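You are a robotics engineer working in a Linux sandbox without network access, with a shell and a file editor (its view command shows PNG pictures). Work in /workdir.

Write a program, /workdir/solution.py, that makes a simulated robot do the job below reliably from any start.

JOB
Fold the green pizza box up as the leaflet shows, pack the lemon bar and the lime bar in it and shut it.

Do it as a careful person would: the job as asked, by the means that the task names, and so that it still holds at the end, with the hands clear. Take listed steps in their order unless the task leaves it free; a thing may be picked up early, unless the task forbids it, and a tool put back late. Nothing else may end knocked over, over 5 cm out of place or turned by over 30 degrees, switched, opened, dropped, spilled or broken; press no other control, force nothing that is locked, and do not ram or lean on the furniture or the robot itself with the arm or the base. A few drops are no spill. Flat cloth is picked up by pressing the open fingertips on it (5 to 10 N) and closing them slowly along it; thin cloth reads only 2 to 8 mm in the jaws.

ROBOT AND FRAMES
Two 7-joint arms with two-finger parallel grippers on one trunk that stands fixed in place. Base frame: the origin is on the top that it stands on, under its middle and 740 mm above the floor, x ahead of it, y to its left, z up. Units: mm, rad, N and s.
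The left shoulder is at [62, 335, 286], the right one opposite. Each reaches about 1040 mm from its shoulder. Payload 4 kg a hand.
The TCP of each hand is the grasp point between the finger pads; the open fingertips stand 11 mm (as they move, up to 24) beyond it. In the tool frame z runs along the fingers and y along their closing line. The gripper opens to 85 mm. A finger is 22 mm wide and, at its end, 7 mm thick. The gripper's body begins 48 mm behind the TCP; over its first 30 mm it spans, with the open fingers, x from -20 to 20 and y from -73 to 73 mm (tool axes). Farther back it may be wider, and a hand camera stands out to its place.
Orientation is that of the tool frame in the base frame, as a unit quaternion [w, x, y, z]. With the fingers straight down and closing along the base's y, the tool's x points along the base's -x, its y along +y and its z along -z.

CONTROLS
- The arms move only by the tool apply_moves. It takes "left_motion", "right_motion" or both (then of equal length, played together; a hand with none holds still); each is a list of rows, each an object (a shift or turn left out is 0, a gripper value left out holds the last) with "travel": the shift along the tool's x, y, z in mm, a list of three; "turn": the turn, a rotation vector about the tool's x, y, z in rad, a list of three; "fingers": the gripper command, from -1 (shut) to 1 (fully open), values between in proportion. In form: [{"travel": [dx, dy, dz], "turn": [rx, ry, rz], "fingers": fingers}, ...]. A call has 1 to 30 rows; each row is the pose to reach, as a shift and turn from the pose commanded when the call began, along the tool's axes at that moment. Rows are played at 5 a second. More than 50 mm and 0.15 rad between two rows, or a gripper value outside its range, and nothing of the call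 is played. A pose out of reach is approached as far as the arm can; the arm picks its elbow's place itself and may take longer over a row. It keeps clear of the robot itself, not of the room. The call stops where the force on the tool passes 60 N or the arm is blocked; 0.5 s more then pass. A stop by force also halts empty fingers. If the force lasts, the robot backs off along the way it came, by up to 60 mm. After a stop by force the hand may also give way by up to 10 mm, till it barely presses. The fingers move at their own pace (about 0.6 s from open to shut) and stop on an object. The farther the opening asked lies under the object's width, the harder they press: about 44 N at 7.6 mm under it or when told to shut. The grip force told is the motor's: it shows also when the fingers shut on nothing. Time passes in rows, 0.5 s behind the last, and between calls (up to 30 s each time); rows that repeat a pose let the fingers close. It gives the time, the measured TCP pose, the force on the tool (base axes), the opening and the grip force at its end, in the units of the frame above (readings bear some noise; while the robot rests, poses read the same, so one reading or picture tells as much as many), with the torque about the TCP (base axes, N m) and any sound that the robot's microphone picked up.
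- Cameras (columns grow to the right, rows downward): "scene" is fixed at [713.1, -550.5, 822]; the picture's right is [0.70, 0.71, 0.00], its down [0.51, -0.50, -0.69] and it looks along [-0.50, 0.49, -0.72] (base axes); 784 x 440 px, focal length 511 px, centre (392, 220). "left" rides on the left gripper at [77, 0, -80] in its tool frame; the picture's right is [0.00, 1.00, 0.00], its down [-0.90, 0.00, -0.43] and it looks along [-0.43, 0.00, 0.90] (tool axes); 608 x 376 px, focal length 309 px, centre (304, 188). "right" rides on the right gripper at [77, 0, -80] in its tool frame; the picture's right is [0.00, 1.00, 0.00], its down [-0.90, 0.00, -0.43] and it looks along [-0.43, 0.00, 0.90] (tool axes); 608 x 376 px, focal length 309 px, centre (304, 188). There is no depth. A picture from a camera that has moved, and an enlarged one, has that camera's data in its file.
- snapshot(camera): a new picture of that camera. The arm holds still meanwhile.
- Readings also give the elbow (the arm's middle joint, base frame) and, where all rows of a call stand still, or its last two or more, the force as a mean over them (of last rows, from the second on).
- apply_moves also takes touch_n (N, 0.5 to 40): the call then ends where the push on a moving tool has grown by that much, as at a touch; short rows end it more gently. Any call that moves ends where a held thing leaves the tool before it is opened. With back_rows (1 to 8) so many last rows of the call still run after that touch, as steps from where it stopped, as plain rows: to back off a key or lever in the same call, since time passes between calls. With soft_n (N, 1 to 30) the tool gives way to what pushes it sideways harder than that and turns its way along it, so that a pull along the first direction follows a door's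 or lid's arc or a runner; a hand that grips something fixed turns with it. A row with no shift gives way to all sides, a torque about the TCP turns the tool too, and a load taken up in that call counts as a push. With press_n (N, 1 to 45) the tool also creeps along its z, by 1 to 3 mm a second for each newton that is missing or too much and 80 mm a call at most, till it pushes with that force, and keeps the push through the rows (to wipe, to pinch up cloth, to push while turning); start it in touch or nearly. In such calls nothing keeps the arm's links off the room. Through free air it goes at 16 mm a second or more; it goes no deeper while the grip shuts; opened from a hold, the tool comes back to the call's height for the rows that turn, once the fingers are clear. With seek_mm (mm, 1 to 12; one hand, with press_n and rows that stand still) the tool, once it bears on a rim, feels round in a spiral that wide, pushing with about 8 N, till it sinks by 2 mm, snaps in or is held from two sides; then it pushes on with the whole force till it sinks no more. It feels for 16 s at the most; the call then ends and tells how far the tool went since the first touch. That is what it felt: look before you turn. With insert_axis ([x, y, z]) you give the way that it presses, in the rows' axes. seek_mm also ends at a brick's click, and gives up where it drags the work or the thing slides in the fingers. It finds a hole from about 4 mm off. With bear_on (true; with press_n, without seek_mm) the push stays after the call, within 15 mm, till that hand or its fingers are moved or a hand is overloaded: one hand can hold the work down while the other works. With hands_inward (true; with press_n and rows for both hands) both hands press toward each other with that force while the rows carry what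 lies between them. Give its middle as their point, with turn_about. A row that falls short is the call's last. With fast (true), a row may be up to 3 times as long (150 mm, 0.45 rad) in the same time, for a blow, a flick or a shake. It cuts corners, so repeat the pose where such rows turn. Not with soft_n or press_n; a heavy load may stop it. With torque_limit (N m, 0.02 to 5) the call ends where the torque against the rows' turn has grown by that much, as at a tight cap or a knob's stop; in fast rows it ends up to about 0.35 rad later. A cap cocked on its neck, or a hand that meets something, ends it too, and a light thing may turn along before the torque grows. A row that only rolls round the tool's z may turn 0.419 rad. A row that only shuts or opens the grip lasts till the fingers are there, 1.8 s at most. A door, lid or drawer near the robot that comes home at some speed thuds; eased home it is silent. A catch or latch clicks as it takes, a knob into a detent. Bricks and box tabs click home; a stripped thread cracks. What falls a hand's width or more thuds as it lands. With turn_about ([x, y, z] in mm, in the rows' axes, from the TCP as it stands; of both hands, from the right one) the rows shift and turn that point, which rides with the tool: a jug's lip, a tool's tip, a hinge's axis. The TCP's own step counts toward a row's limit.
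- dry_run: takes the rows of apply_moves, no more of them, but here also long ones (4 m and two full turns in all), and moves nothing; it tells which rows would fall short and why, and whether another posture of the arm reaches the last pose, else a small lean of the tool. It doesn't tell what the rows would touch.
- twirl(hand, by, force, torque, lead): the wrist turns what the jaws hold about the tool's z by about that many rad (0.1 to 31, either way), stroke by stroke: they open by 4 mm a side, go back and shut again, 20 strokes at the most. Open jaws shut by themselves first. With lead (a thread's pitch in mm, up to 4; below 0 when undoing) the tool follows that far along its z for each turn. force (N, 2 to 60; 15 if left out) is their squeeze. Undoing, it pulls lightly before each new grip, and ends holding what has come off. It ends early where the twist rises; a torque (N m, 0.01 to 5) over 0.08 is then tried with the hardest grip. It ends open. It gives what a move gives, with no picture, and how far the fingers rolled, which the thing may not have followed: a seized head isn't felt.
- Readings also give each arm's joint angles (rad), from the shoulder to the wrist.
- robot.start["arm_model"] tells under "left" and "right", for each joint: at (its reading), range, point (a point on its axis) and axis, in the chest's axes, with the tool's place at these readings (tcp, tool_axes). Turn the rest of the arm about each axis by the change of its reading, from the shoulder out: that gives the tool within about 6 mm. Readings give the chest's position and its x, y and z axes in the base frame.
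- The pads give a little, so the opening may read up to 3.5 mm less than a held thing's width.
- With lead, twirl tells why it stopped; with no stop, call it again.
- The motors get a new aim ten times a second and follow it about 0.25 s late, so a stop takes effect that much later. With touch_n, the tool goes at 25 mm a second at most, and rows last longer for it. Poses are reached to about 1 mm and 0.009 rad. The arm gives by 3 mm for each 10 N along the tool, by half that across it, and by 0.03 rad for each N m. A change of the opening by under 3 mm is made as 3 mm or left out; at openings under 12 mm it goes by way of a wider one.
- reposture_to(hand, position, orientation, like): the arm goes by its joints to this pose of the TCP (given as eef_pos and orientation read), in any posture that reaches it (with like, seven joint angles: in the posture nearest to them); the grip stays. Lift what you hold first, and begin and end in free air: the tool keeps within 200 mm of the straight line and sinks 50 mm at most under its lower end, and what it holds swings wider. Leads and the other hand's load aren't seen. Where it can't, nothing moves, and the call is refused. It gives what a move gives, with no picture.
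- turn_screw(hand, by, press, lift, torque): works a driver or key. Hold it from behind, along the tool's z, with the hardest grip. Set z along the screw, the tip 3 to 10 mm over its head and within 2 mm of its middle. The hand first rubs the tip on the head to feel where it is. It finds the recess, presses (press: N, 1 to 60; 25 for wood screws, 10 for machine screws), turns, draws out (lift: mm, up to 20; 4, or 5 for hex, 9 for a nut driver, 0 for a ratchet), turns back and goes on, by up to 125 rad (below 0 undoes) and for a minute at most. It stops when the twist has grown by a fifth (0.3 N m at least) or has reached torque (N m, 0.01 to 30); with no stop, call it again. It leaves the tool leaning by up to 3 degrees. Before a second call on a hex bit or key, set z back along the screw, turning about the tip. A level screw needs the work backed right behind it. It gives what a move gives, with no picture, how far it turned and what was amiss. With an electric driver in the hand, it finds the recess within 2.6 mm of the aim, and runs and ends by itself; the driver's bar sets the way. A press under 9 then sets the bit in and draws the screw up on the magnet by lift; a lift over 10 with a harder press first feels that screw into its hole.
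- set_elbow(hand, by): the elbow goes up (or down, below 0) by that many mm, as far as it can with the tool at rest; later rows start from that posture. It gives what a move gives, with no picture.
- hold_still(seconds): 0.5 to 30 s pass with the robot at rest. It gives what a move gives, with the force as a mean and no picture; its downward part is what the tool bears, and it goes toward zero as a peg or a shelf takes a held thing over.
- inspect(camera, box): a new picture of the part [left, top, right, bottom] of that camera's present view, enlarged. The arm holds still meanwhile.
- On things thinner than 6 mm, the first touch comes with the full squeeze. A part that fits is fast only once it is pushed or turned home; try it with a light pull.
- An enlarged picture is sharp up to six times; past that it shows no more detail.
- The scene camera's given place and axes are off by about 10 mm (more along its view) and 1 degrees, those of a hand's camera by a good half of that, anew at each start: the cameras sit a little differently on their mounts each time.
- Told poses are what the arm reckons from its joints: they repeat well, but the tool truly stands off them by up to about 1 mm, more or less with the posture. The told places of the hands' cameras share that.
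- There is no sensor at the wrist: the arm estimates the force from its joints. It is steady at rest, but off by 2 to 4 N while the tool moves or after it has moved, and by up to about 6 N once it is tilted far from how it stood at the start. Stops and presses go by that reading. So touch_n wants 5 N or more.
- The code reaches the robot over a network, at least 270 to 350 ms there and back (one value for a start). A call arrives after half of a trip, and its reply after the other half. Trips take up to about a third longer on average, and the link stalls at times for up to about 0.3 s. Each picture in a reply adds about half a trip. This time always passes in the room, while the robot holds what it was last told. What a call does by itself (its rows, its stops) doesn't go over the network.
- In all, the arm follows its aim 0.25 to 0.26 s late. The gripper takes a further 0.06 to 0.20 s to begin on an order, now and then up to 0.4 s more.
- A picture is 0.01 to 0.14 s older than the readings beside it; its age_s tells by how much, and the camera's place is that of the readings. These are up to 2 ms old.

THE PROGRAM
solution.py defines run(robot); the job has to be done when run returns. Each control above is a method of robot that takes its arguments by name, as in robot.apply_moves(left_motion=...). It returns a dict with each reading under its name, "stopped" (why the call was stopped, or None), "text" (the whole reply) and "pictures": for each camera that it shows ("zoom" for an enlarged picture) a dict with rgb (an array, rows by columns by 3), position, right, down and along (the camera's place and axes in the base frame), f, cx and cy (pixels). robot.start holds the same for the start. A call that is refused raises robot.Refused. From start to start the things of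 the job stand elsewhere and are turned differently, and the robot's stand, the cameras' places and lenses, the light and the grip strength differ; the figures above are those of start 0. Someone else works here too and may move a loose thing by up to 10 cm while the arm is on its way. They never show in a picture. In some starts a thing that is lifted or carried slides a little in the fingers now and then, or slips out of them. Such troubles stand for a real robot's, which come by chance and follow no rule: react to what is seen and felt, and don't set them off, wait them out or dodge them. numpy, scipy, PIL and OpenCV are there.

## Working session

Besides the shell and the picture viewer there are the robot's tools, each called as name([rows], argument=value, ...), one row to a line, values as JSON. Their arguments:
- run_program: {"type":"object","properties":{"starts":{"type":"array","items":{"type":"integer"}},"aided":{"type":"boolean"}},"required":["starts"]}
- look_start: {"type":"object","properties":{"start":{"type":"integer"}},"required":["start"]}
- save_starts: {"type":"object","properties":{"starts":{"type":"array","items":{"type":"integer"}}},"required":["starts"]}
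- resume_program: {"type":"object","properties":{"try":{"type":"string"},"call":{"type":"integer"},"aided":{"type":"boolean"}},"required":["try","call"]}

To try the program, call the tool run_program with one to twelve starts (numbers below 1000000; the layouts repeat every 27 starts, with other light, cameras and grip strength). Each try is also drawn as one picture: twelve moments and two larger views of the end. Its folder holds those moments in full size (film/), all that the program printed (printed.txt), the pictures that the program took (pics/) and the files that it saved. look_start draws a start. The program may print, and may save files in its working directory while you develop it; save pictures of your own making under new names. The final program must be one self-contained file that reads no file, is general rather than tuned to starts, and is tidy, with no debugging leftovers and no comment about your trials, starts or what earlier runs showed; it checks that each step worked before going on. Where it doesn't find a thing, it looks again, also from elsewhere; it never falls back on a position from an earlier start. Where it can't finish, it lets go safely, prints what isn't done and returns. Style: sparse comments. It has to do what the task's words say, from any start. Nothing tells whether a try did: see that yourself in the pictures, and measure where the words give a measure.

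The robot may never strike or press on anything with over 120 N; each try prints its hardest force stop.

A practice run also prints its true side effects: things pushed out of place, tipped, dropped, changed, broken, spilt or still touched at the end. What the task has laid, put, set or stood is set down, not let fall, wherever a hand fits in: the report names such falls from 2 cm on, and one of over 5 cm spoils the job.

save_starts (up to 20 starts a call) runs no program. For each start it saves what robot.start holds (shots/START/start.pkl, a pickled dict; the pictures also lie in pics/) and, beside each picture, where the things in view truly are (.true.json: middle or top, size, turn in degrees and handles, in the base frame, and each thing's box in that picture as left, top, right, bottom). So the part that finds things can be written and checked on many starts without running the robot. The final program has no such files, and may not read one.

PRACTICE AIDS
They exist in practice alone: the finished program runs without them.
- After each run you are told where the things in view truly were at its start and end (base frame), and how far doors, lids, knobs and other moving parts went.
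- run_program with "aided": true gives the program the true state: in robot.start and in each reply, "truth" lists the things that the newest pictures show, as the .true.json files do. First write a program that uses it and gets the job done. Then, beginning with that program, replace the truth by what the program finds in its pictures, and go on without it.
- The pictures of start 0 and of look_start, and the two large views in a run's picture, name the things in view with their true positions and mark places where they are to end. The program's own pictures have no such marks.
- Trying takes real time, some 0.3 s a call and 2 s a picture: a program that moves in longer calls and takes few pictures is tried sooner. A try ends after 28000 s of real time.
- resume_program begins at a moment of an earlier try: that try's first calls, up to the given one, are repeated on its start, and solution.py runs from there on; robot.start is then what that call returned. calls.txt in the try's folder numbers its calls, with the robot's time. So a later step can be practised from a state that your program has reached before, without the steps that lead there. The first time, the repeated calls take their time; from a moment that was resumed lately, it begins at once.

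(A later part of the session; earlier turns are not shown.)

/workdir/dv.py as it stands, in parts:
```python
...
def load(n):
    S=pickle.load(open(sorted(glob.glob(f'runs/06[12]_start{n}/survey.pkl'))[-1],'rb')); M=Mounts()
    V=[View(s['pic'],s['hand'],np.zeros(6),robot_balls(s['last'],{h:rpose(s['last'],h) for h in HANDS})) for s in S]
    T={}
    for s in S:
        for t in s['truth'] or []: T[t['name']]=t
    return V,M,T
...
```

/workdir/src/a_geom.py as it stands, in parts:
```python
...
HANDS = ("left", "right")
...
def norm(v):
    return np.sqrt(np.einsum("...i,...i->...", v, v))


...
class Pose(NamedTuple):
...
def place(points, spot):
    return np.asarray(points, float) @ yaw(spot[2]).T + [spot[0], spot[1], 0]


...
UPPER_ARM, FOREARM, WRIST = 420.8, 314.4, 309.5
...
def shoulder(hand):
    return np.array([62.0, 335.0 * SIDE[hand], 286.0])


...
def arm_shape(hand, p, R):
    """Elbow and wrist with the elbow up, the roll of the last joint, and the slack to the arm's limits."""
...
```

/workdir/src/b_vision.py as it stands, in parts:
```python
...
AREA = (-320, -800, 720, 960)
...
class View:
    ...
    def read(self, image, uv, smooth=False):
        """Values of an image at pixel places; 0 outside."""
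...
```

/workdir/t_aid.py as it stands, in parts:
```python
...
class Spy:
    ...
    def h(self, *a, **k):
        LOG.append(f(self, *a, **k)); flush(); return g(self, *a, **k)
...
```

```bash
cd /workdir && cat t30.py | head -40; cat > t31.py <<'E'
import pickle,glob,sys,numpy as np,re
exec(''.join(open(f).read() for f in sorted(glob.glob('src/[a-z]_*.py'))))
def pose(l,h):
    w,x,y,z=l[h+'_orientation']; return Pose(np.array(l[h+'_eef_pos'],float),Rotation.from_quat([x,y,z,w]).as_matrix())
def segs(h,e,q):
    w=q.p-WRIST*q.R[:,2]; s=shoulder(h); k=np.linspace(0,1,25)[:,None]
    return [s+(e-s)*k,e+(w-e)*k,w+(q.p-142*q.R[:,2]-w)*k]
def gaps(l,true):
    S=[segs(h,np.array(l[h+'_elbow']) if true else arm_shape(h,*pose(l,h)[:2])[0],pose(l,h)) for h in HANDS]
    G=np.array([[norm(a[:,None]-b).min() for b in S[1]] for a in S[0]]); return round(G.min()),np.unravel_index(G.argmin(),G.shape)
dev=[]
for d in sorted(glob.glob('runs/091*')+glob.glob('runs/089*')):
    S=pickle.load(open(d+'/shots.pkl','rb'))
    for s in S:
        l=s['last']; 
        D=[np.array(l[h+'_elbow'])-arm_shape(h,*pose(l,h)[:2])[0] for h in HANDS]; dev+=[norm(x) for x in D]
        if 'other arm' in l['text']:
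            (g,ij),(g2,ij2)=gaps(l,1),gaps(l,0)
            print(d[5:],s['call'],'true',g,[int(i) for i in ij],'model',g2,[int(i) for i in ij2],'dev',[int(norm(x)) for x in D],[np.round(np.degrees(l[h+'_joint angles'][2])) for h in HANDS], 'blocked' in l['text'])
print(np.percentile(dev,[10,50,75,90,97,99,100]).round())
E
python3 t31.py | cut -c1-200 | head -60
```

```text
import re,glob,sys
exec(open('solution.py').read())
def short(k): return k if isinstance(k, str) else k[0][0] + ''.join('-+'[v > 0] for v in k[1:])
def label(st): return type(st).__name__ + (' ' + short(st.panel) if hasattr(st, 'panel') else '')
S={label(s):s for st in stages() for s in st}
def I(v): return ' '.join(str(int(round(x))) for x in v)
def wayinfo(w):
    q = w.poses[1]; hd, ln = stance(q.R); return f'({I(q.p)}) h{hd:.0f} l({I(ln)})'
res=[]
for f in sorted(glob.glob('runs/08[56]*/log.txt')+glob.glob('runs/077*/log.txt')):
    L=open(f).read().split('\n')
    for i,l in enumerate(L):
        m=re.match(r'DO (.*) try\d box\((.*?)\) (\w+):(.*) (left|right):(.*)',l)
        if not m: continue
        st=S[m[1]]; spot=np.array(m[2].split(),float)
        a=[w for w in st.parts[0] if wayinfo(w)==m[4]]; b=[w for w in st.parts[1] if wayinfo(w)==m[6]]
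        if not a or not b: continue
        a,b=a[0],b[0]; k,mm=in_step(a,b); B=[]
        for h,w in ((m[3],a),(m[5],b)):
            p,R,_=arrays([q.placed(spot) for q in w.poses]); e,wr,_,_=arm_shape(h,p,R)
            B.append(np.concatenate([arm_balls(h,e,wr)[0],np.stack([p-215*R[...,2],p-120*R[...,2]],-2)],-2))
        r=np.r_[[57]*8,45,45]; G=norm(B[0][k][:,:,None]-B[1][mm][:,None])-r[:,None]-r
        nxt=next((x for x in L[i+1:] if not x.startswith('  ')),'')
        txt=' '.join(L[i+1:L.index(nxt,i+1)]) if nxt else ''
        res.append((G.min(),np.unravel_index(G.argmin(),G.shape),f[5:-8],m[1],'MEET' if 'meet the other' in txt else '',nxt[:40] if 'TROUB' in nxt else ''))
res.sort(key=first)
print(len(res))
for r in res[:22]+[r for r in res[22:] if r[4]]: print(round(r[0]),tuple(map(int,r[1])),*r[2:])
089_start59 72 true 167 [2, 0] model 167 [2, 0] dev [83, 4] [np.float64(-30.0), np.float64(5.0)] False
089_start59 75 true 167 [2, 0] model 167 [2, 0] dev [83, 4] [np.float64(-30.0), np.float64(5.0)] False
089_start59 375 true 134 [0, 1] model 155 [1, 1] dev [45, 45] [np.float64(-29.0), np.float64(-20.0)] False
089_start70 459 true 146 [2, 0] model 145 [2, 0] dev [72, 3] [np.float64(30.0), np.float64(-3.0)] False
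089_start71 113 true 140 [0, 2] model 140 [0, 2] dev [17, 66] [np.float64(17.0), np.float64(-21.0)] False
091_start108 329 true 135 [2, 1] model 174 [2, 1] dev [2, 124] [np.float64(3.0), np.float64(58.0)] False
091_start108 332 true 145 [2, 1] model 184 [2, 1] dev [2, 122] [np.float64(3.0), np.float64(58.0)] False
091_start108 335 true 105 [2, 1] model 170 [2, 1] dev [2, 121] [np.float64(1.0), np.float64(58.0)] False
091_start108 338 true 106 [2, 1] model 168 [2, 1] dev [3, 118] [np.float64(1.0), np.float64(57.0)] False
091_start113 106 true 85 [1, 0] model 125 [2, 0] dev [91, 33] [np.float64(-41.0), np.float64(14.0)] False
091_start115 348 true 123 [0, 2] model 131 [0, 2] dev [119, 9] [np.float64(65.0), np.float64(5.0)] False
091_start115 350 true 123 [0, 2] model 131 [0, 2] dev [119, 9] [np.float64(65.0), np.float64(5.0)] False
091_start115 352 true 123 [0, 2] model 131 [0, 2] dev [119, 9] [np.float64(65.0), np.float64(5.0)] False
091_start115 354 true 123 [0, 2] model 131 [0, 2] dev [119, 9] [np.float64(65.0), np.float64(5.0)] False
091_start115 356 true 123 [0, 2] model 131 [0, 2] dev [119, 9] [np.float64(65.0), np.float64(5.0)] False
091_start115 358 true 123 [0, 2] model 131 [0, 2] dev [119, 9] [np.float64(65.0), np.float64(5.0)] False
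091_start115 360 true 123 [0, 2] model 131 [0, 2] dev [119, 9] [np.float64(65.0), np.float64(5.0)] False
091_start115 362 true 123 [0, 2] model 131 [0, 2] dev [119, 9] [np.float64(65.0), np.float64(5.0)] False
091_start115 364 true 123 [0, 2] model 131 [0, 2] dev [119, 9] [np.float64(65.0), np.float64(5.0)] False
091_start115 366 true 123 [0, 2] model 131 [0, 2] dev [119, 9] [np.float64(65.0), np.float64(5.0)] False
091_start115 368 true 123 [0, 2] model 131 [0, 2] dev [119, 9] [np.float64(65.0), np.float64(5.0)] False
091_start115 370 true 123 [0, 2] model 131 [0, 2] dev [119, 9] [np.float64(65.0), np.float64(5.0)] False
091_start115 372 true 123 [0, 2] model 131 [0, 2] dev [119, 9] [np.float64(65.0), np.float64(5.0)] False
091_start115 374 true 123 [0, 2] model 131 [0, 2] dev [119, 9] [np.float64(65.0), np.float64(5.0)] False
091_start115 376 true 123 [0, 2] model 131 [0, 2] dev [119, 9] [np.float64(65.0), np.float64(5.0)] False
091_start115 378 true 123 [0, 2] model 131 [0, 2] dev [119, 9] [np.float64(65.0), np.float64(5.0)] False
091_start115 380 true 123 [0, 2] model 131 [0, 2] dev [119, 9] [np.float64(65.0), np.float64(5.0)] False
091_start115 382 true 123 [0, 2] model 131 [0, 2] dev [119, 9] [np.float64(65.0), np.float64(5.0)] False
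091_start115 384 true 123 [0, 2] model 131 [0, 2] dev [119, 9] [np.float64(65.0), np.float64(5.0)] False
091_start115 386 true 123 [0, 2] model 131 [0, 2] dev [119, 9] [np.float64(65.0), np.float64(5.0)] False
091_start115 388 true 123 [0, 2] model 131 [0, 2] dev [119, 9] [np.float64(65.0), np.float64(5.0)] False
091_start115 390 true 123 [0, 2] model 131 [0, 2] dev [119, 9] [np.float64(65.0), np.float64(5.0)] False
091_start115 392 true 123 [0, 2] model 131 [0, 2] dev [119, 9] [np.float64(65.0), np.float64(5.0)] False
091_start115 394 true 123 [0, 2] model 131 [0, 2] dev [119, 9] [np.float64(65.0), np.float64(5.0)] False
091_start115 396 true 123 [0, 2] model 131 [0, 2] dev [119, 9] [np.float64(65.0), np.float64(5.0)] False
091_start123 325 true 140 [2, 0] model 138 [2, 0] dev [3, 7] [np.float64(1.0), np.float64(-6.0)] True
091_start140 263 true 118 [1, 1] model 172 [1, 1] dev [215, 122] [np.float64(-75.0), np.float64(-45.0)] False
091_start140 329 true 131 [0, 1] model 198 [1, 1] dev [163, 234] [np.float64(-74.0), np.float64(-79.0)] False
091_start140 332 true 131 [0, 1] model 198 [1, 1] dev [163, 235] [np.float64(-74.0), np.float64(-79.0)] False
091_start140 335 true 131 [0, 1] model 198 [1, 1] dev [163, 235] [np.float64(-74.0), np.float64(-79.0)] False
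091_start140 338 true 131 [0, 1] model 198 [1, 1] dev [163, 235] [np.float64(-74.0), np.float64(-79.0)] False
091_start140 341 true 131 [0, 1] model 198 [1, 1] dev [163, 235] [np.float64(-74.0), np.float64(-79.0)] False
091_start140 344 true 131 [0, 1] model 198 [1, 1] dev [163, 235] [np.float64(-74.0), np.float64(-79.0)] False
091_start140 347 true 131 [0, 1] model 198 [1, 1] dev [163, 235] [np.float64(-74.0), np.float64(-79.0)] False
091_start140 350 true 131 [0, 1] model 198 [1, 1] dev [163, 235] [np.float64(-74.0), np.float64(-79.0)] False
091_start140 353 true 131 [0, 1] model 198 [1, 1] dev [163, 235] [np.float64(-74.0), np.float64(-79.0)] False
091_start140 356 true 131 [0, 1] model 198 [1, 1] dev [163, 235] [np.float64(-74.0), np.float64(-79.0)] False
091_start140 359 true 131 [0, 1] model 198 [1, 1] dev [163, 235] [np.float64(-74.0), np.float64(-79.0)] False
091_start140 362 true 131 [0, 1] model 198 [1, 1] dev [163, 235] [np.float64(-74.0), np.float64(-79.0)] False
091_start140 365 true 131 [0, 1] model 198 [1, 1] dev [163, 235] [np.float64(-74.0), np.float64(-79.0)] False
091_start140 368 true 131 [0, 1] model 198 [1, 1] dev [163, 235] [np.float64(-74.0), np.float64(-79.0)] False
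091_start140 371 true 131 [0, 1] model 198 [1, 1] dev [163, 235] [np.float64(-74.0), np.float64(-79.0)] False
091_start140 374 true 131 [0, 1] model 198 [1, 1] dev [163, 235] [np.float64(-74.0), np.float64(-79.0)] False
091_start140 377 true 131 [0, 1] model 198 [1, 1] dev [163, 235] [np.float64(-74.0), np.float64(-79.0)] False
091_start140 380 true 131 [0, 1] model 198 [1, 1] dev [163, 235] [np.float64(-74.0), np.float64(-79.0)] False
091_start140 383 true 131 [0, 1] model 198 [1, 1] dev [163, 235] [np.float64(-74.0), np.float64(-79.0)] False
091_start140 386 true 131 [0, 1] model 198 [1, 1] dev [163, 235] [np.float64(-74.0), np.float64(-79.0)] False
091_start140 389 true 131 [0, 1] model 198 [1, 1] dev [163, 235] [np.float64(-74.0), np.float64(-79.0)] False
091_start140 392 true 131 [0, 1] model 198 [1, 1] dev [163, 235] [np.float64(-74.0), np.float64(-79.0)] False
091_start140 395 true 131 [0, 1] model 198 [1, 1] dev [163, 235] [np.float64(-74.0), np.float64(-79.0)] False
```

```bash
cd /workdir && grep -E '^(DO|DRAG|CARRY|ROOM|TROUBLE)' runs/091_start100/log.txt | cut -c1-150; echo; grep -E '^(DO|DRAG|CARRY|ROOM|TROUBLE)' runs/091_start113/log.txt | cut -c1-150
```

```text
ROOM box(163 138 -4) lemon(215 -281 -69) lime(41 -145 -22) table(-80 -456 608 728)
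DO Fold s+ try0 box(163 138 -4) left:(144 0 24) h180 l(0 0) right:(-44 -54 28) h180 l(0 -10)
DRAG left (76 0 43) h-90 l(0 0) (162 138 -4)->(240 -66 48) n24
CARRY lemon left 0/0 (215 -281 -69)->(200 -300 330)
DRAG left (76 0 43) h-90 l(0 0) (161 135 -3)->(240 -66 48) n24
DO Fold s- try0 box(241 -66 48) left:(-144 54 25) h180 l(0 10) right:(44 0 27) h0 l(0 0)
CARRY lime left 0/0 (41 -145 -22)->(20 -160 300)
DO Fold s- try0 box(240 -68 48) left:(-144 54 25) h180 l(0 10) right:(44 0 27) h0 l(0 0)
DO Fold s- try1 box(243 -63 47) left:(-144 4 25) h180 l(0 10) right:(44 -7 28) h0 l(0 -18)
DO Ear e+- try0 box(243 -63 47) left:(121 -84 40) h180 l(0 -12) right:(-5 45 29) h0 l(-12 0)
DO Ear e-- try0 box(242 -61 47) right:(-117 -84 40) h-135 l(8 -8) left:(0 50 28) h-0 l(0 12)
DO Ear e++ try0 box(243 -61 47) left:(124 82 40) h-90 l(12 0) right:(0 -125 27) h0 l(0 0)
DO Ear e-+ try0 box(243 -62 47) left:(-118 85 39) h-45 l(0 0) right:(0 -125 27) h0 l(0 0)
DO LiftFront try0 box(244 -62 47) right:(-91 -174 24) h0 l(0 0) left:(0 -10 27) h0 l(0 0)
DO Roll try0 box(245 -62 47) right:(-23 -208 40) h90 l(-8 0) left:(30 170 27) h0 l(0 0)
DO Lock try0 box(249 -66 48) left:(-40 -76 74) h0 l(0 0)
DRAG left (-76 0 43) h-90 l(0 0) (249 -65 48)->(345 -110 48) n9
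DO Fold w+ try0 box(345 -111 48) left:(131 223 24) h0 l(0 0) right:(-43 212 28) h-45 l(-7 -7)
DO Fold w- try0 box(345 -111 48) right:(-131 195 24) h-0 l(0 0) left:(44 215 28) h-90 l(10 0)
DO Fold flap try0 box(350 -108 49) right:(0 344 24) h90 l(0 0) left:(5 170 28) h45 l(13 -13)
DO RaiseBack try0 box(351 -109 49) right:(-20 319 51) h90 l(0 12) left:(42 -78 43) h0 l(20 0)
CARRY lemon left 0/1 (203 -302 150)->(318 -80 49)
CARRY lime left 0/1 (19 -163 120)->(365 -121 48)
DO LowerLid try0 box(352 -109 49) right:(-123 199 154) h0 l(-4 0) left:(126 199 153) h0 l(12 0)
DO LowerLid try1 box(352 -110 48) right:(-123 199 154) h0 l(-4 0) left:(126 199 153) h0 l(12 0)
DO PressLid try0 box(346 -97 41) left:(0 -23 143) h0 l(0 0)

ROOM box(48 177 5) lemon(16 -183 85) lime(271 -173 -8) table(-136 -416 400 736)
DO Fold s+ try0 box(48 177 5) left:(144 -54 25) h180 l(0 -10) right:(-44 0 27) h180 l(0 0)
DRAG right (76 -42 43) h90 l(0 0) (44 181 3)->(210 -176 24) n33
CARRY lemon left 1/1 (16 -183 85)->(-40 -180 120)
DRAG right (76 -42 43) h90 l(0 0) (45 180 3)->(210 -176 24) n33
CARRY lime left 0/0 (271 -173 -8)->(-60 -320 120)
DRAG right (76 -42 43) h90 l(0 0) (45 180 4)->(210 -176 24) n32
TROUBLE a pose was out of reach @play<must<follow<fly<bring
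DRAG right (76 0 43) h90 l(0 -10) (48 181 3)->(210 -176 24) n32
DO Fold s- try0 box(207 -177 24) left:(-144 54 25) h180 l(0 10) right:(44 0 27) h0 l(0 0)
DO Ear e++ try0 box(210 -175 24) left:(122 87 41) h-135 l(8 8) right:(5 -125 29) h0 l(12 0)
DO Ear e-+ try0 box(209 -176 23) left:(-124 85 40) h-135 l(-8 8) right:(47 0 29) h0 l(12 0)
DRAG left (76 -42 43) h-90 l(0 0) (211 -176 24)->(180 0 24) n14
DO Ear e+- try0 box(180 -2 24) right:(121 -84 40) h-0 l(0 -12) left:(-4 49 29) h135 l(-8 8)
DO Ear e-- try0 box(179 -1 24) left:(-124 -84 41) h180 l(-12 0) right:(42 -5 28) h-0 l(0 -12)
DO LiftFront try0 box(180 -1 24) right:(91 -174 24) h0 l(0 0) left:(0 -10 27) h0 l(0 0)
DO Roll try0 box(179 -1 24) right:(20 -208 39) h-90 l(0 0) left:(-35 165 28) h135 l(-13 -13)
DO Lock try0 box(180 -5 24) left:(-40 -76 74) h0 l(0 0)
DRAG right (76 -42 43) h-90 l(0 0) (178 -5 23)->(240 -308 12) n26
DO Fold w- try0 box(240 -309 12) left:(-131 223 24) h180 l(0 0) right:(43 212 28) h45 l(7 -7)
DO Fold w+ try0 box(241 -307 12) right:(131 223 24) h0 l(0 0) left:(-43 218 28) h-135 l(-7 7)
DO Fold flap try0 box(241 -308 12) left:(-4 344 25) h-90 l(-10 0) right:(40 170 29) h-45 l(13 -13)
DO RaiseBack try0 box(243 -308 13) left:(20 319 51) h-90 l(0 12) right:(0 -78 43) h0 l(10 0)
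CARRY lemon left 0/0 (-43 -182 -60)->(232 -265 13)
CARRY lime left 0/1 (-61 -319 -60)->(244 -324 13)
TROUBLE there is no clear way for the hands @search<route<carry<h<pack
DRAG right (42 -78 43) h0 l(20 0) (241 -307 13)->(210 -176 -24) n16
CARRY lime left 2/1 (-60 -322 -60)->(203 -193 -24)
DO LowerLid try0 box(209 -176 -24) left:(-126 199 153) h180 l(-12 0) right:(126 199 153) h0 l(12 0)
DO PressLid try0 box(208 -183 -23) left:(0 -23 143) h0 l(0 0)
```

View /workdir/runs/091_start100/film.png

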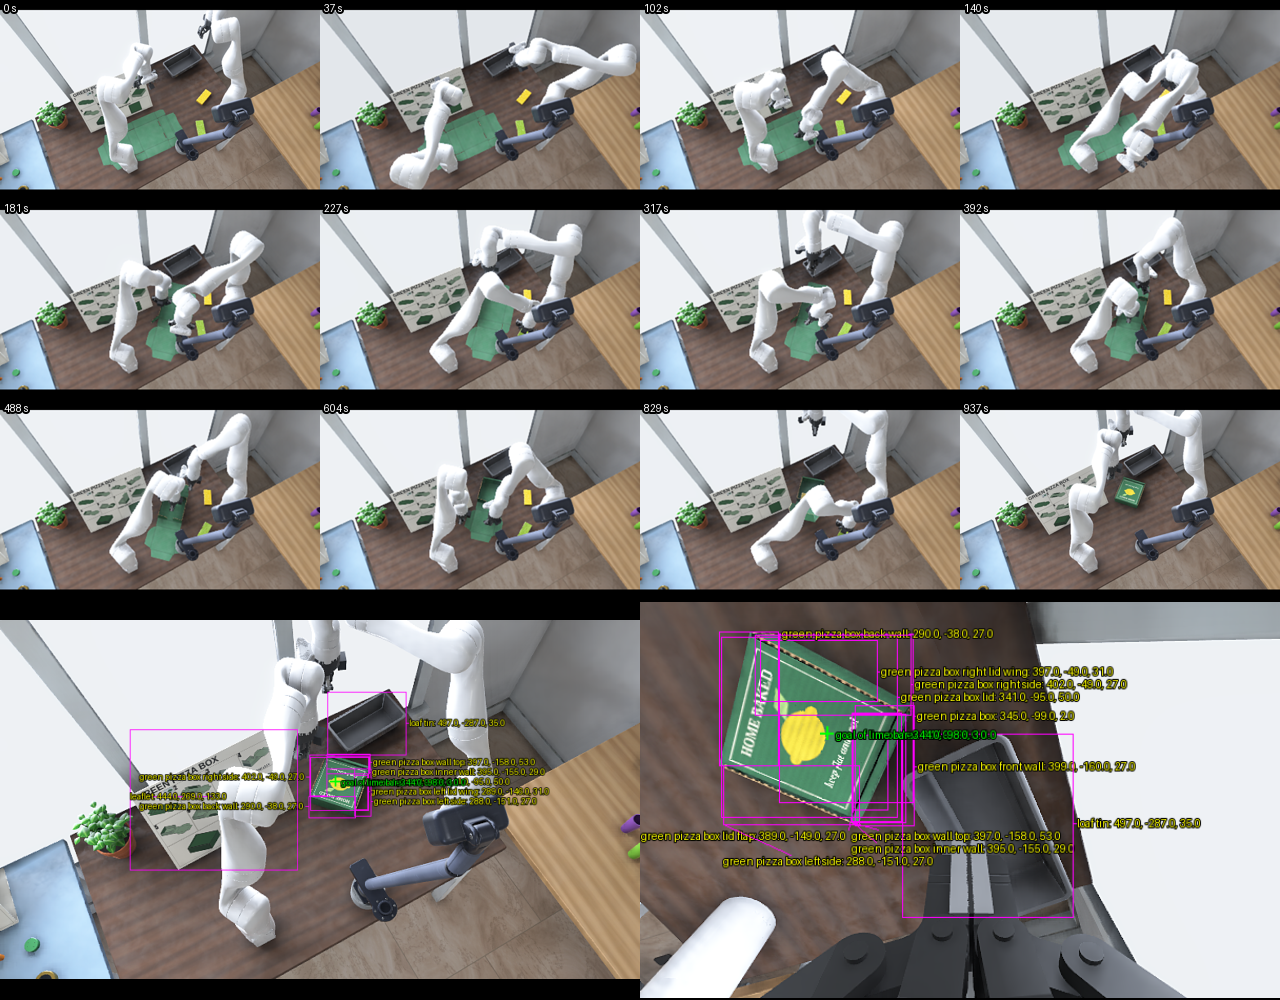

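```bash
cd /workdir && cat pr.py && python3 pr.py 091_start100 && cp v/m.png v/m100.png && python3 pr.py 091_start113 && cp v/m.png v/m113.png && python3 -c "
from PIL import Image
a,b=Image.open('v/m100.png'),Image.open('v/m113.png'); print(a.size)
c=Image.new('RGB',(a.width+b.width,max(a.height,b.height))); c.paste(a,(0,0)); c.paste(b,(a.width,0)); c.save('v/m.png')"; grep -n "^class Room" src/b_vision.py; sed -n '/^def .*height\|^class Room/,$p' src/b_vision.py | head -130
```

```text
import pickle,sys
exec(open('solution.py').read())
ims=[]
for a in sys.argv[1:]:
    if a.isdigit():
        s,B,H,T=pickle.load(open('rooms.pkl','rb'))[int(a)]
    else:
        D=pickle.load(open(f'runs/{a}/room.pkl','rb')); s,B,H,T=D['spot'],D['bars'],D['height'],D['table']
    im=cv2.applyColorMap((H*255./320).astype('u1'),cv2.COLORMAP_VIRIDIS); k=3; im=cv2.resize(im,None,fx=k,fy=k,interpolation=cv2.INTER_NEAREST)
    px=lambda P: np.round((P[:,[1,0]]-[AREA[1],AREA[0]])/8*k).astype(np.int32)
    for _,o in PANELS.values(): cv2.polylines(im,[px(place(o,s))],True,(0,255,0))
    for b in B.values(): cv2.polylines(im,[px(place(bar_points(200)[[0,1,3,2]],b))],True,(0,200,255))
    (x0,y0),(x1,y1)=T; cv2.polylines(im,[px(np.array([[x0,y0],[x1,y0],[x1,y1],[x0,y1]]))],True,(255,255,255))
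    for c in ((0,0),(62,335),(62,-335)): cv2.circle(im,tuple(px(np.array([c]))[0].tolist()),int(50/8*k),(0,0,255))
    cv2.putText(im,a,(5,20),0,.7,(255,255,255),2); ims.append(im); print(a,np.round(s),T.tolist())
while len(ims)%2: ims.append(ims[0]*0)
cv2.imwrite('v/m.png',np.vstack([np.hstack(ims[i:i+2]) for i in range(0,len(ims),2)]))
091_start100 [163. 138.  -4.] [[-80.0, -456.0], [608.0, 728.0]]
091_start113 [ 48. 177.   5.] [[-136.0, -416.0], [400.0, 736.0]]
(1320, 390)
317:class Room:
class Room:
    """The table top and the free space over it, from what the pictures show to be bare."""
    CELL, TOP = 8, 320

    def __init__(self, views, box, bars):
        cells = ground_cells(0, self.CELL)
        blank = np.any([inside(outline, unplace(cells, box)) for _, outline in PANELS.values()], 0)
        ring = ndimage.binary_dilation(blank, iterations=7) & ~ndimage.binary_dilation(blank, iterations=2)
        levels = np.arange(0, self.TOP, self.CELL)
        voxels = (cells[:, :, None] + np.multiply.outer(levels, UP)).astype(np.float32)
        free, wood = np.zeros(voxels.shape[:3], bool), []
        for v in views:
            same = [(w, w.project(cells[ring])) for w in views if w.hand == v.hand]
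            usual = np.median(np.vstack([w.read(w.rgb, uv)[w.read(w.open, uv) > 0] for w, uv in same]), 0) + 4
            red = cv2.blur(v.green, (5, 5)) * (usual[1] + usual[0]) / (usual[1] - usual[0])
            things = np.zeros_like(v.open)
            for P in [place(o, box) for _, o in PANELS.values()] + [place(np.r_[bar_points(), bar_points() * [1, 1, 0]], s) for s in bars]:
                cv2.fillConvexPoly(things, cv2.convexHull(np.round(v.project(P).clip(-4000, 4000)).astype(np.int32)), 1)
            things = cv2.dilate(things, np.ones((13, 13), np.uint8)) > 0
            bare = (red > 0.33) & (red < 1.9) | things & ndimage.binary_dilation(v.card | v.bar["lemon"] | v.bar["lime"], iterations=9)
            bare = ndimage.binary_opening(bare & (v.open > 0), iterations=3)
            free |= v.read(bare, v.project(voxels))
            woodiness = red - 0.5 * np.log((v.rgb[..., 1] + 4) / usual[1])
            wood.append(np.where(v.read(bare & ~things, v.project(cells)), v.read(woodiness, v.project(cells)), np.nan))
        self.table = self.table_edges(np.ma.masked_invalid(wood).mean(0), cells, np.array([box, *bars, *map(shoulder, HANDS)])[:, :2])
        free[:, :, 0] |= blank | (trunk_gap(cells + 80 * UP) < 45)
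        height = np.where(free.any(2), levels[free.argmax(2)], self.TOP)
        self.build(np.where(self.support(cells) > 0, ndimage.grey_opening(height, 3), ndimage.grey_opening(height, 9)))

    def build(self, height):
        cells, levels = ground_cells(0, self.CELL), np.arange(0, 800, self.CELL)
        self.height, self.shunned = height, collections.Counter()
        self.field = (ndimage.distance_transform_edt(levels >= height[..., None]).astype(np.float32) - 0.5) * self.CELL
        self.flat = self.field[:, :, :1].copy()
        for k, z in enumerate(levels):
            self.field[:, :, k] = np.minimum(self.field[:, :, k], trunk_gap(cells + z * UP))

    @staticmethod
    def table_edges(wood, cells, known):
        """Lowest and highest x and y of the table: where the wood first ends beyond the things that lie on it."""
        edges = np.zeros((2, 2))
        for axis, (lo, hi) in enumerate([(-420, 420), (-60, 240)]):
            places, across = np.moveaxis(cells, axis, 0)[:, 0, axis], np.moveaxis(cells, axis, 0)[0, :, 1 - axis]
            profile = np.ma.median(np.moveaxis(wood, axis, 0)[:, (across > lo) & (across < hi)], 1).filled(0)
            for end, sign in enumerate((-1, 1)):
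                out, level = sign * places[::sign], profile[::sign]
                drop, lasting = (np.convolve(level, np.sign(np.arange(-n, n + 1)) / n, "same") for n in (2, 6))
                peaks = (drop > 0.2) & (lasting > 0.15) & (drop == ndimage.maximum_filter1d(drop, 5))
                peaks &= out > (sign * known[:, axis]).max() + 20
                edges[end, axis] = sign * (out[peaks][0] if peaks.any() else out[-1])
        return edges

    def gap(self, P, flat=False):
        """Distance from points to the nearest standing thing; flat card passes under the robot's own feet."""
        field = self.flat if flat else self.field
        index = np.rint((P - [AREA[0], AREA[1], 0]) / self.CELL).astype(np.int32)
        return field.ravel()[np.ravel_multi_index(np.moveaxis(index, -1, 0), field.shape, mode="clip")]

    def support(self, P):
        """How far points lie inside the table's edges."""
        return np.minimum(P[..., :2] - self.table[0], self.table[1] - P[..., :2]).min(-1)
```

View /workdir/v/m.png

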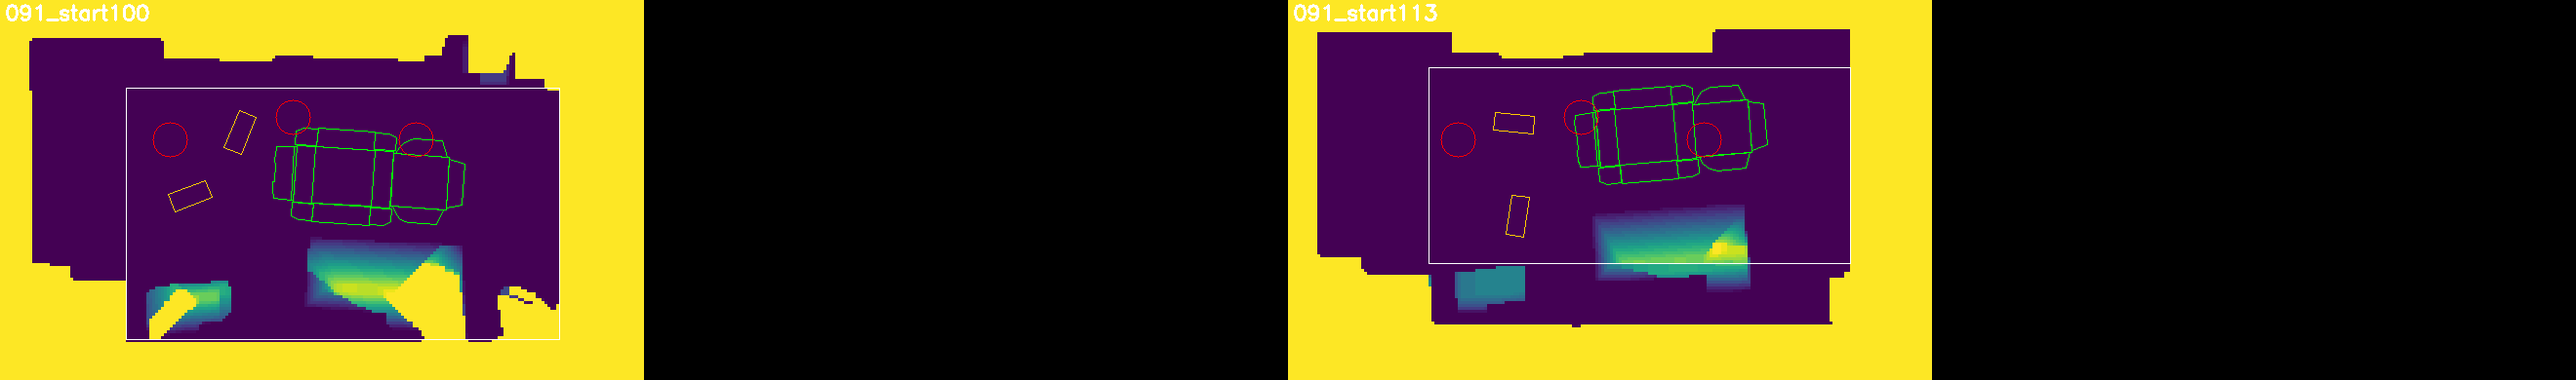

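```bash
cd /workdir && ls runs/091_start100/film | head -20 && python3 - <<'E'
import glob,cv2,numpy as np
for run in ('091_start100','091_start113'):
    fs=sorted(glob.glob(f'runs/{run}/film/*'))
    ims=[cv2.imread(f) for f in fs]; print(ims[0].shape)
    box={'091_start100':(140,130,480,370),'091_start113':(60,80,400,320)}[run]
    T=[cv2.putText(i[box[1]:box[3],box[0]:box[2]].copy(),f.split('/')[-1][:12],(3,14),0,.45,(0,0,255),1) for i,f in zip(ims[:12],fs)]
    for t in T:
        for x in range(0,340,40): t[:,x]=(0,0,255)
    cv2.imwrite(f'v/{run}.png',np.vstack([np.hstack(T[k:k+4]) for k in (0,4,8)]))
E
```

```text
00_0s.png
01_37s.png
02_102s.png
03_140s.png
04_181s.png
05_227s.png
06_317s.png
07_392s.png
08_488s.png
09_604s.png
10_829s.png
11_937s.png
(400, 640, 3)
(400, 640, 3)
```

View /workdir/v/091_start100.png

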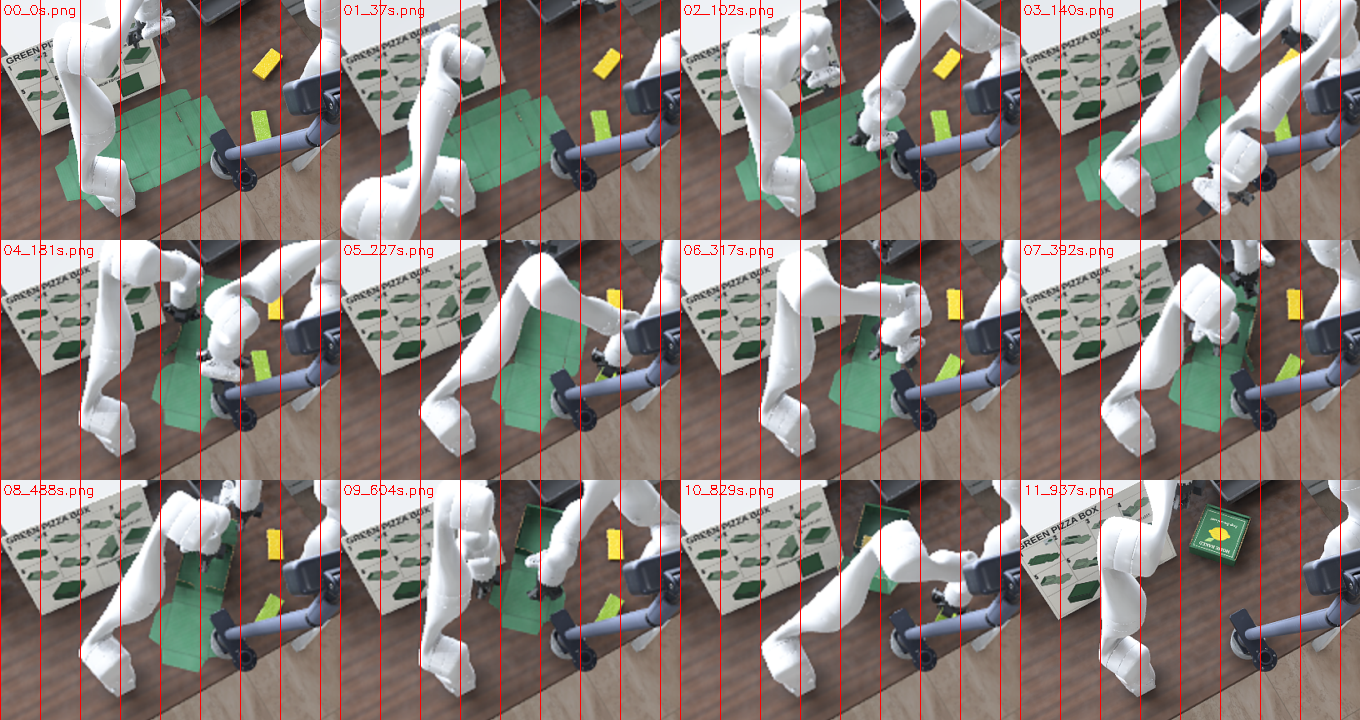

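```bash
cd /workdir && grep -A60 -m1 "DO LowerLid" runs/091_start100/log.txt | cut -c1-200; grep -A30 -m1 "DO LowerLid" runs/091_start113/log.txt | cut -c1-160 | head -12; grep -h -B1 -A1 "repos" runs/091_start113/log.txt | cut -c1-160 | tail -24
```

```text
DO LowerLid try0 box(352 -109 49) right:(-123 199 154) h0 l(-4 0) left:(126 199 153) h0 l(12 0)
  #406 852s apply |l*16 p(286 116 208) w0/30 F(0 1 0) |r F(1 0 0) 
  #407 858s apply |l F(0 1 -1) |r*23 p(122 -69 210) w0/30 F(1 0 -1) 
  ~ (351 -109 49) sh0.66 d1.6 
  SEE  err([ 1.4 -0.2 -0.3]) 
  #dry every row is in reach
  #411 860s apply |l*2 p(283 118 150) w0/30 F(0 0 -1) |r*2 p(120 -68 152) w0/30 F(-1 1 0) 
  #412 862s apply |l*6 p(255 86 150) w0/29 F(0 5 -2) |r*6 p(148 -36 152) w0/30 F(-3 -4 0)  T: back=37 w+=105 w-=100 box(351 -110 48) lime(367 -120 48)(0, 13.0)
  #413 869s apply |l*30 p(440 -77 122) w0/30 F(-1 2 -1) |r*30 p(333 -198 124) w0/30 F(1 -1 0)  T: back=36 w+=62 w-=60 box(352 -110 48) lemon(318 -77 47)(0, 13.0)
  #414 871s apply |l*5 p(447 -82 80) w0/29 F(-2 1 0) |r*5 p(341 -204 82) w0/30 F(-2 -1 -3) 
  #415 877s hold_ |l F(-2 1 0) |r F(-2 -1 -3) 
  #416 878s apply |l*4 p(466 -61 80) w0/29 F(-2 1 -1) |r*4 p(321 -226 82) w0/30 F(1 0 -1) 
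  #417 880s apply |l*2 p(466 -61 145) w0/29 F(-2 1 -1) |r*2 p(322 -226 144) w0/30 F(2 0 -2) 
STANDBACK False set()
  #418 882s apply |l*8 p(362 119 330) w0/29 F(-1 0 -2) |r*8 p(361 -117 240) w0/30 F(-2 0 -2)  T: lid=16 flap=99
  ~ (352 -110 48) sh0.66 d1.7 back=37±1 lid=16±2
SEE LowerLid back=37 lid=16 err([-0.3  0.4 -0.4]) 
DO LowerLid try1 box(352 -110 48) right:(-123 199 154) h0 l(-4 0) left:(126 199 153) h0 l(12 0)
  #421 888s apply |l*12 p(291 117 207) w0/29 F(-2 2 -1) |r*12 p(122 -67 209) w0/30 F(0 -1 0) 
  ~ (352 -111 47) sh0.75 d1.6 
  SEE  err([ 0.4 -0.8 -0.5]) 
  #dry every row is in reach
  #425 891s apply |l*2 p(306 102 164) w0/30 F(-1 0 0) |r*2 p(139 -80 166) w0/30 F(1 -2 -2) 
  #426 893s apply |l*6 p(277 71 164) w0/29 F(2 6 -2) |r*6 p(168 -49 166) w0/30 F(-3 -4 0)  T: back=34 w+=108 lid=17 w-=101 box(352 -110 47) lime(368 -121 47)(0, 13.0)
  #427 900s apply |l*30 p(446 -85 97) w0/30 F(-1 3 -2) |r*30 p(338 -204 100) w0/30 F(0 -3 2)  T: w+=94 s-=89 lid=69 w-=87 box(349 -103 44) lemon(317 -68 43)(0, 13.0) lime(364 -116 44)(0, 13.0)
  #428 901s apply |l*2 p(448 -87 81) w0/29 F(0 3 0) |r*2 p(339 -206 82) w0/30 F(-1 -3 0)  T: lid=75 box(347 -99 42) lemon(316 -63 42)(0, 13.0) lime(362 -112 42)(0, 13.0)
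  #429 907s hold_ |l F(0 2 0) |r F(-2 -2 -1)  T: lemon(316 -63 41)(0, 13.0)
  #430 909s apply |l*4 p(467 -66 81) w0/29 F(-2 2 -1) |r*4 p(320 -226 82) w0/30 F(-1 -1 0)  T: w+=90 box(345 -99 42) lemon(314 -63 41)(0, 13.0) lime(360 -113 42)(0, 13.0)
  #431 910s apply |l*2 p(467 -66 145) w0/30 F(-2 2 -3) |r*2 p(320 -226 143) w0/30 F(-1 -1 -3) 
STANDBACK False set()
  #432 912s apply |l*8 p(362 118 330) w0/29 F(0 0 -1) |r*8 p(361 -117 240) w0/30 F(1 -1 -2)  T: back=86
  ~ (346 -97 41) sh0.73 d1.6 back=87±0 lid=74±1
SEE LowerLid back=87 lid=74 err([ 1.   1.6 -0.5]) 
DO PressLid try0 box(346 -97 41) left:(0 -23 143) h0 l(0 0)
  #435 918s apply |l*10 p(344 -94 196) w0/29 F(-2 2 -2) |r*10 p(542 -234 328) w0/30 F(1 0 -3)  T: e-+=89
  ~ (346 -99 42) sh0.72 d1.5 
  SEE  err([ 0.7 -0.3 -0.4]) 
  #dry every row is in reach
  #439 925s apply |l*20 p(374 -129 75) w0/29 F(0 0 2) |r F(1 0 -4)  T: back=89 w+=88 lid=92
  #440 931s hold_ |l F(0 2 0) |r F(1 0 -4) 
  #441 933s apply |l*3 p(374 -129 86) w0/29 F(-2 1 -4) |r F(1 0 -4) 
  #442 934s apply |l*2 p(374 -129 144) w0/30 F(-2 2 -2) |r F(1 0 -4) 
STANDBACK False set()
  #443 936s apply |l*7 p(349 16 330) w0/29 F(-2 1 -2) |r*7 p(510 -136 331) w0/30 F(-2 -1 1) 
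  ~ (345 -100 42) sh0.75 d1.7 lid=92±1
SEE PressLid lid=92 err([ 0.5 -0.8 -0.4]) 
END real 1447s
DO LowerLid try0 box(209 -176 -24) left:(-126 199 153) h180 l(-12 0) right:(126 199 153) h0 l(12 0)
  #429 923s apply |l*27 p(175 56 207) w0/25 F(-1 1 0) |r*27 p(404 -45 207) w0/25 F(0 -1 2) 
  ~ (211 -177 -24) sh0.71 d1.5 
  SEE  err([ 0.2 -0.7  0.2]) e--:-11
  #dry every row is in reach
  #433 926s apply |l*2 p(176 56 153) w0/25 F(0 1 0) |r*2 p(406 -46 152) w0/25 F(-1 -1 1) 
  #434 928s apply |l*6 p(216 39 153) w0/24 F(-4 2 1) |r*6 p(368 -28 152) w0/25 F(4 -3 -1)  T: w+=105 back=37 w-=99 box(211 -177 -24) lime(202 -193 -24)(0, 13.0)
  #435 935s apply |l*30 p(116 -188 115) w0/24 F(-2 3 2) |r*30 p(268 -254 115) w0/25 F(1 -2 1)  T: w+=99 lid=50 e-+=90 box(208 -183 -23) lemon(225 -141 -23)(0, 1
  #436 936s apply |l*4 p(113 -194 81) w0/26 F(-2 0 2) |r*4 p(265 -260 81) w0/25 F(0 0 0)  T: w+=96 lid=62 w-=95
  #437 942s hold_ |l F(-2 0 2) |r F(0 0 1) 
  #438 944s apply |l*4 p(87 -182 81) w0/25 F(1 1 1) |r*4 p(291 -272 81) w0/25 F(-2 -1 1)  T: w+=89 w-=87
  #439 945s apply |l*2 p(87 -182 145) w0/25 F(0 0 0) |r*2 p(290 -272 145) w0/25 F(-2 -1 0) 
  #2 4s apply |l*3 p(401 226 405) w0/27 F(-1 0 0) |r*3 p(508 -194 400) w0/26 F(-2 1 -1) 
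  #3 8s repos |l F(-1 0 0) |r F(-2 -1 0) 
  #4 12s repos |l F(0 0 1) |r F(-2 -1 0) 
  #7 18s apply |l*17 p(400 185 414) w0/26 F(-2 1 -1) |r*17 p(400 -185 414) w0/25 F(-2 2 0) 
```

```bash
cd /workdir && ls shots | tr '\n' ' ' && python3 - <<'E'
import json,glob
for s in (19,5,2,0):
    for f in glob.glob(f'shots/{s}/pics/*.true.json'):
        D=json.load(open(f)); L=D if isinstance(D,list) else D.get('things',D)
        for t in L:
            if t['name'] in('leaflet','loaf tin'): print(s,{k:v for k,v in t.items() if k!='box'})
E
cat tv.py | head -50; ls *.pkl; ls runs/*/room.pkl | wc -l
```

```text
0 1 10 11 12 13 14 15 16 17 18 19 2 20 21 22 23 24 25 26 3 4 5 6 7 8 9 19 {'name': 'loaf tin', 'centre': [495.0, -280.0, 35.0], 'size': [250.0, 130.0, 70.0], 'yaw': -84.0, 'tilt': 0, 'foot_top_z': [0.0, 70.0]}
19 {'name': 'leaflet', 'centre': [430.0, 244.0, 133.0], 'size': [420.0, 193.0, 265.0], 'yaw': -93.0, 'tilt': 0, 'foot_top_z': [0.0, 265.0]}
19 {'name': 'loaf tin', 'centre': [495.0, -280.0, 35.0], 'size': [250.0, 130.0, 70.0], 'yaw': -84.0, 'tilt': 0, 'foot_top_z': [0.0, 70.0]}
19 {'name': 'leaflet', 'centre': [430.0, 244.0, 133.0], 'size': [420.0, 193.0, 265.0], 'yaw': -93.0, 'tilt': 0, 'foot_top_z': [0.0, 265.0]}
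19 {'name': 'loaf tin', 'centre': [495.0, -280.0, 35.0], 'size': [250.0, 130.0, 70.0], 'yaw': -84.0, 'tilt': 0, 'foot_top_z': [0.0, 70.0]}
19 {'name': 'leaflet', 'centre': [430.0, 244.0, 133.0], 'size': [420.0, 193.0, 265.0], 'yaw': -93.0, 'tilt': 0, 'foot_top_z': [0.0, 265.0]}
5 {'name': 'leaflet', 'centre': [343.0, 239.0, 133.0], 'size': [420.0, 193.0, 265.0], 'yaw': -86.0, 'tilt': 0, 'foot_top_z': [0.0, 265.0]}
5 {'name': 'loaf tin', 'centre': [445.0, -230.0, 35.0], 'size': [250.0, 130.0, 70.0], 'yaw': -84.0, 'tilt': 0, 'foot_top_z': [0.0, 70.0]}
5 {'name': 'leaflet', 'centre': [343.0, 239.0, 133.0], 'size': [420.0, 193.0, 265.0], 'yaw': -86.0, 'tilt': 0, 'foot_top_z': [0.0, 265.0]}
5 {'name': 'loaf tin', 'centre': [445.0, -230.0, 35.0], 'size': [250.0, 130.0, 70.0], 'yaw': -84.0, 'tilt': 0, 'foot_top_z': [0.0, 70.0]}
5 {'name': 'leaflet', 'centre': [343.0, 239.0, 133.0], 'size': [420.0, 193.0, 265.0], 'yaw': -86.0, 'tilt': 0, 'foot_top_z': [0.0, 265.0]}
5 {'name': 'loaf tin', 'centre': [445.0, -230.0, 35.0], 'size': [250.0, 130.0, 70.0], 'yaw': -84.0, 'tilt': 0, 'foot_top_z': [0.0, 70.0]}
2 {'name': 'leaflet', 'centre': [440.0, 133.0, 133.0], 'size': [420.0, 193.0, 265.0], 'yaw': -93.0, 'tilt': 0, 'foot_top_z': [0.0, 265.0]}
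2 {'name': 'loaf tin', 'centre': [495.0, -280.0, 35.0], 'size': [250.0, 130.0, 70.0], 'yaw': -84.0, 'tilt': 0, 'foot_top_z': [0.0, 70.0]}
2 {'name': 'leaflet', 'centre': [440.0, 133.0, 133.0], 'size': [420.0, 193.0, 265.0], 'yaw': -93.0, 'tilt': 0, 'foot_top_z': [0.0, 265.0]}
2 {'name': 'loaf tin', 'centre': [495.0, -280.0, 35.0], 'size': [250.0, 130.0, 70.0], 'yaw': -84.0, 'tilt': 0, 'foot_top_z': [0.0, 70.0]}
2 {'name': 'leaflet', 'centre': [440.0, 133.0, 133.0], 'size': [420.0, 193.0, 265.0], 'yaw': -93.0, 'tilt': 0, 'foot_top_z': [0.0, 265.0]}
2 {'name': 'loaf tin', 'centre': [495.0, -280.0, 35.0], 'size': [250.0, 130.0, 70.0], 'yaw': -84.0, 'tilt': 0, 'foot_top_z': [0.0, 70.0]}
exec(open('dv.py').read())
from PIL import Image
def survey_views(run,n=8):
    S=pickle.load(open(f'runs/{run}/shots.pkl','rb')); V=[]
    later=[s for s in S if s['by']!='survey']; M=later[0]['mounts'] if later else np.zeros((2,6))
    for s in [s for s in S if s['by']=='survey']:
        for k,h in enumerate(HANDS):
            f=sorted(glob.glob(f'runs/{run}/pics/*_{h}.png'))
            js=[(norm(np.array(json.load(open(g[:-4]+'.json'))['position'])-s['told'][k][0][0]),g) for g in f[:14]]
            g=min(js)[1]; (eye,ax),fo,c=s['told'][k]
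            pic=dict(rgb=np.array(Image.open(g).convert('RGB')),position=eye,right=ax[0],down=ax[1],along=ax[2],f=fo,cx=c[0]+.5,cy=c[1]+.5)
            V.append(View(pic,h,M[k],robot_balls(s['last'],{h:rpose(s['last'],h) for h in HANDS})))
    return V
if __name__=='__main__':
    rows=[]
    for run in sys.argv[1:]:
        V=survey_views(run); P=np.mgrid[260:440:1.5,-420:200:3,0:1].transpose(1,2,0,3)[:,:,:,0].astype(float); ims=[]
        for v in V[2:6]:
            im=v.read(v.rgb,v.project(P)); im=(im*min(3,120/np.percentile(im,70).clip(20))).clip(0,255).astype('u1').copy()
            for x in (300,336,360,400): im[int((x-260)/1.5),:12]=(255,0,0)
            ims.append(im)
        rows.append(np.hstack(ims))
    Image.fromarray(cv2.resize(np.vstack(rows),None,fx=1.5,fy=1.5)).save('v/m.png')
cal.pkl
fail18.pkl
fail50.pkl
rooms.pkl
rooms_raw.pkl
66
```

```bash
cd /workdir && cat > t32.py <<'E'
import pickle,glob,sys,json
exec(''.join(open(f).read() for f in sorted(glob.glob('src/[a-z]_*.py'))))
def truth(s):
    T={}
    for f in glob.glob(f'shots/{s%27}/pics/*.true.json'):
        D=json.load(open(f)); 
        for t in (D if isinstance(D,list) else D.get('things',D)): T[t['name']]=t
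    return T
if __name__=='__main__':
  rows=[]
  for run in sys.argv[1:]:
    D=pickle.load(open(f'runs/{run}/room.pkl','rb')); t=truth(int(run.split('start')[1])).get('leaflet')
    if not t: continue
    u,v=np.mgrid[-260:261:8,-130:131:8]; P=place(np.stack([u,v,0*u],-1),(*t['centre'][:2],t['yaw']))
    H=D['height']; i=np.rint((P[...,:2]-AREA[[0,1]] if hasattr(AREA,'shape') else P[...,:2]-[AREA[0],AREA[1]])/8).astype(int); h=H[i[...,0].clip(0,H.shape[0]-1),i[...,1].clip(0,H.shape[1]-1)]
    print(run); print('mid ',h[25:40].min(0)); 
    for k in (6,8,10,14,18): print(u[k,0],h[k]) ; 
    for k in (59,57,55): print(u[k,0],h[k])
E
python3 - <<'E'
import numpy as np,sys; np.set_printoptions(linewidth=200); sys.argv=['','091_start100','091_start113']; exec(open('/workdir/t32.py').read())
E
```

```text
091_start100
mid  [  0   0   0   0   0   0  40  56  72  88 104 128 144 160 176 200 216 232 248 264 280 288 288 288 248 224 200 176  24   0   0   0   0]
-212 [  0   0   0   0   0   0   0  48  64  80  88 104 120 120 120 136 136 160 160 160 160 320 320 320 320 320 320 320 320 320 320 320 320]
-196 [  0   0   0   0   0  40  48  80  96 104 120 136 144 160 216 320 320 320 320 320 320 320 320 320 320 320 320 320 320 320 320 320 320]
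-180 [  0   0   0   0   0  72  80 112 120 136 152 160 176 240 320 320 320 320 320 320 320 320 320 320 320 320 320 320 320 320 320 320 320]
-148 [  0   0   0   0   0  16 104 128 152 184 200 208 280 320 320 320 320 320 320 320 320 320 320 320 320 320 320 320 320 320 320 320 320]
-116 [  0   0   0   0   0  24  40  56  72  88 104 240 320 320 320 320 320 320 320 320 320 320 320 320 320 320 320 320 320 320 320 320 320]
212 [ 0  0  0  0  0  0  0  0  0  0  0  0  0  0  0  0  0  0  0  0  0  0  0  0 16 16 16  0  0  0  0  0  0]
196 [  0   0   0   0   0  16  32  56  64  80  96 112 120 136 152 152 152  56  56  56  56  56  56  56  56  56  56  40  24   0   0   0   0]
180 [  0   0   0   0   0  16  40  56  72  88 104 112 128 144 160 176 184 184 184  96  96  96  96  96  96  88  72  48  24   0   0   0   0]
091_start113
mid  [  0   0   0   0   0  16  32  48  64  72  88 104 112 128 144 152 168 184 200 216 224 240 248 192 192 192 192  32   0   0   0   0   0]
-212 [  0   0   0   0   0   0   0   0   0   0   0   0   0   0  40  80 144 168 216   0   0   0   8  72 112  72  72  72  72  72  72  72  48]
-196 [  0   0   0   0   0  24  40  56  64  80 104 128 144 160 176 184 200 216 232 296 296 296 280 264 256 208 192 168 144 120  96  72  48]
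-180 [  0   0   0   0   0  24  40  56  64  80  96 128 152 176 192 208 216 240 248 296 296 296 280 272 256 216 192 176 144 128 104  80  56]
-148 [  0   0   0   0   0  24  32  48  64  72  88 104 120 128 144 224 248 272 312 312 312 304 288 272 248 216 192 176 152 128 104  80  56]
-116 [  0   0   0   0  16  32  48  56  72  88  96 112 128 144 152 168 184 192 208 320 320 304 280 256 192 192 184 160 128 104  80  56  32]
212 [0 0 0 0 0 0 0 0 0 0 0 0 0 0 0 0 0 0 0 0 0 0 0 0 0 0 0 0 0 0 0 0 0]
196 [ 0  0  0  0  0 16 32 48 48 48 48 48 48 48 48 40 40 40 64 56 56 56 56 48 48 48 48 32  0  0  0  0  0]
180 [  0   0   0   0   0  16  32  48  64  72  88  96  96  96  96  96  96  88 112 112 112 104 104 104 104  80  56  32   0   0   0   0   0]
```

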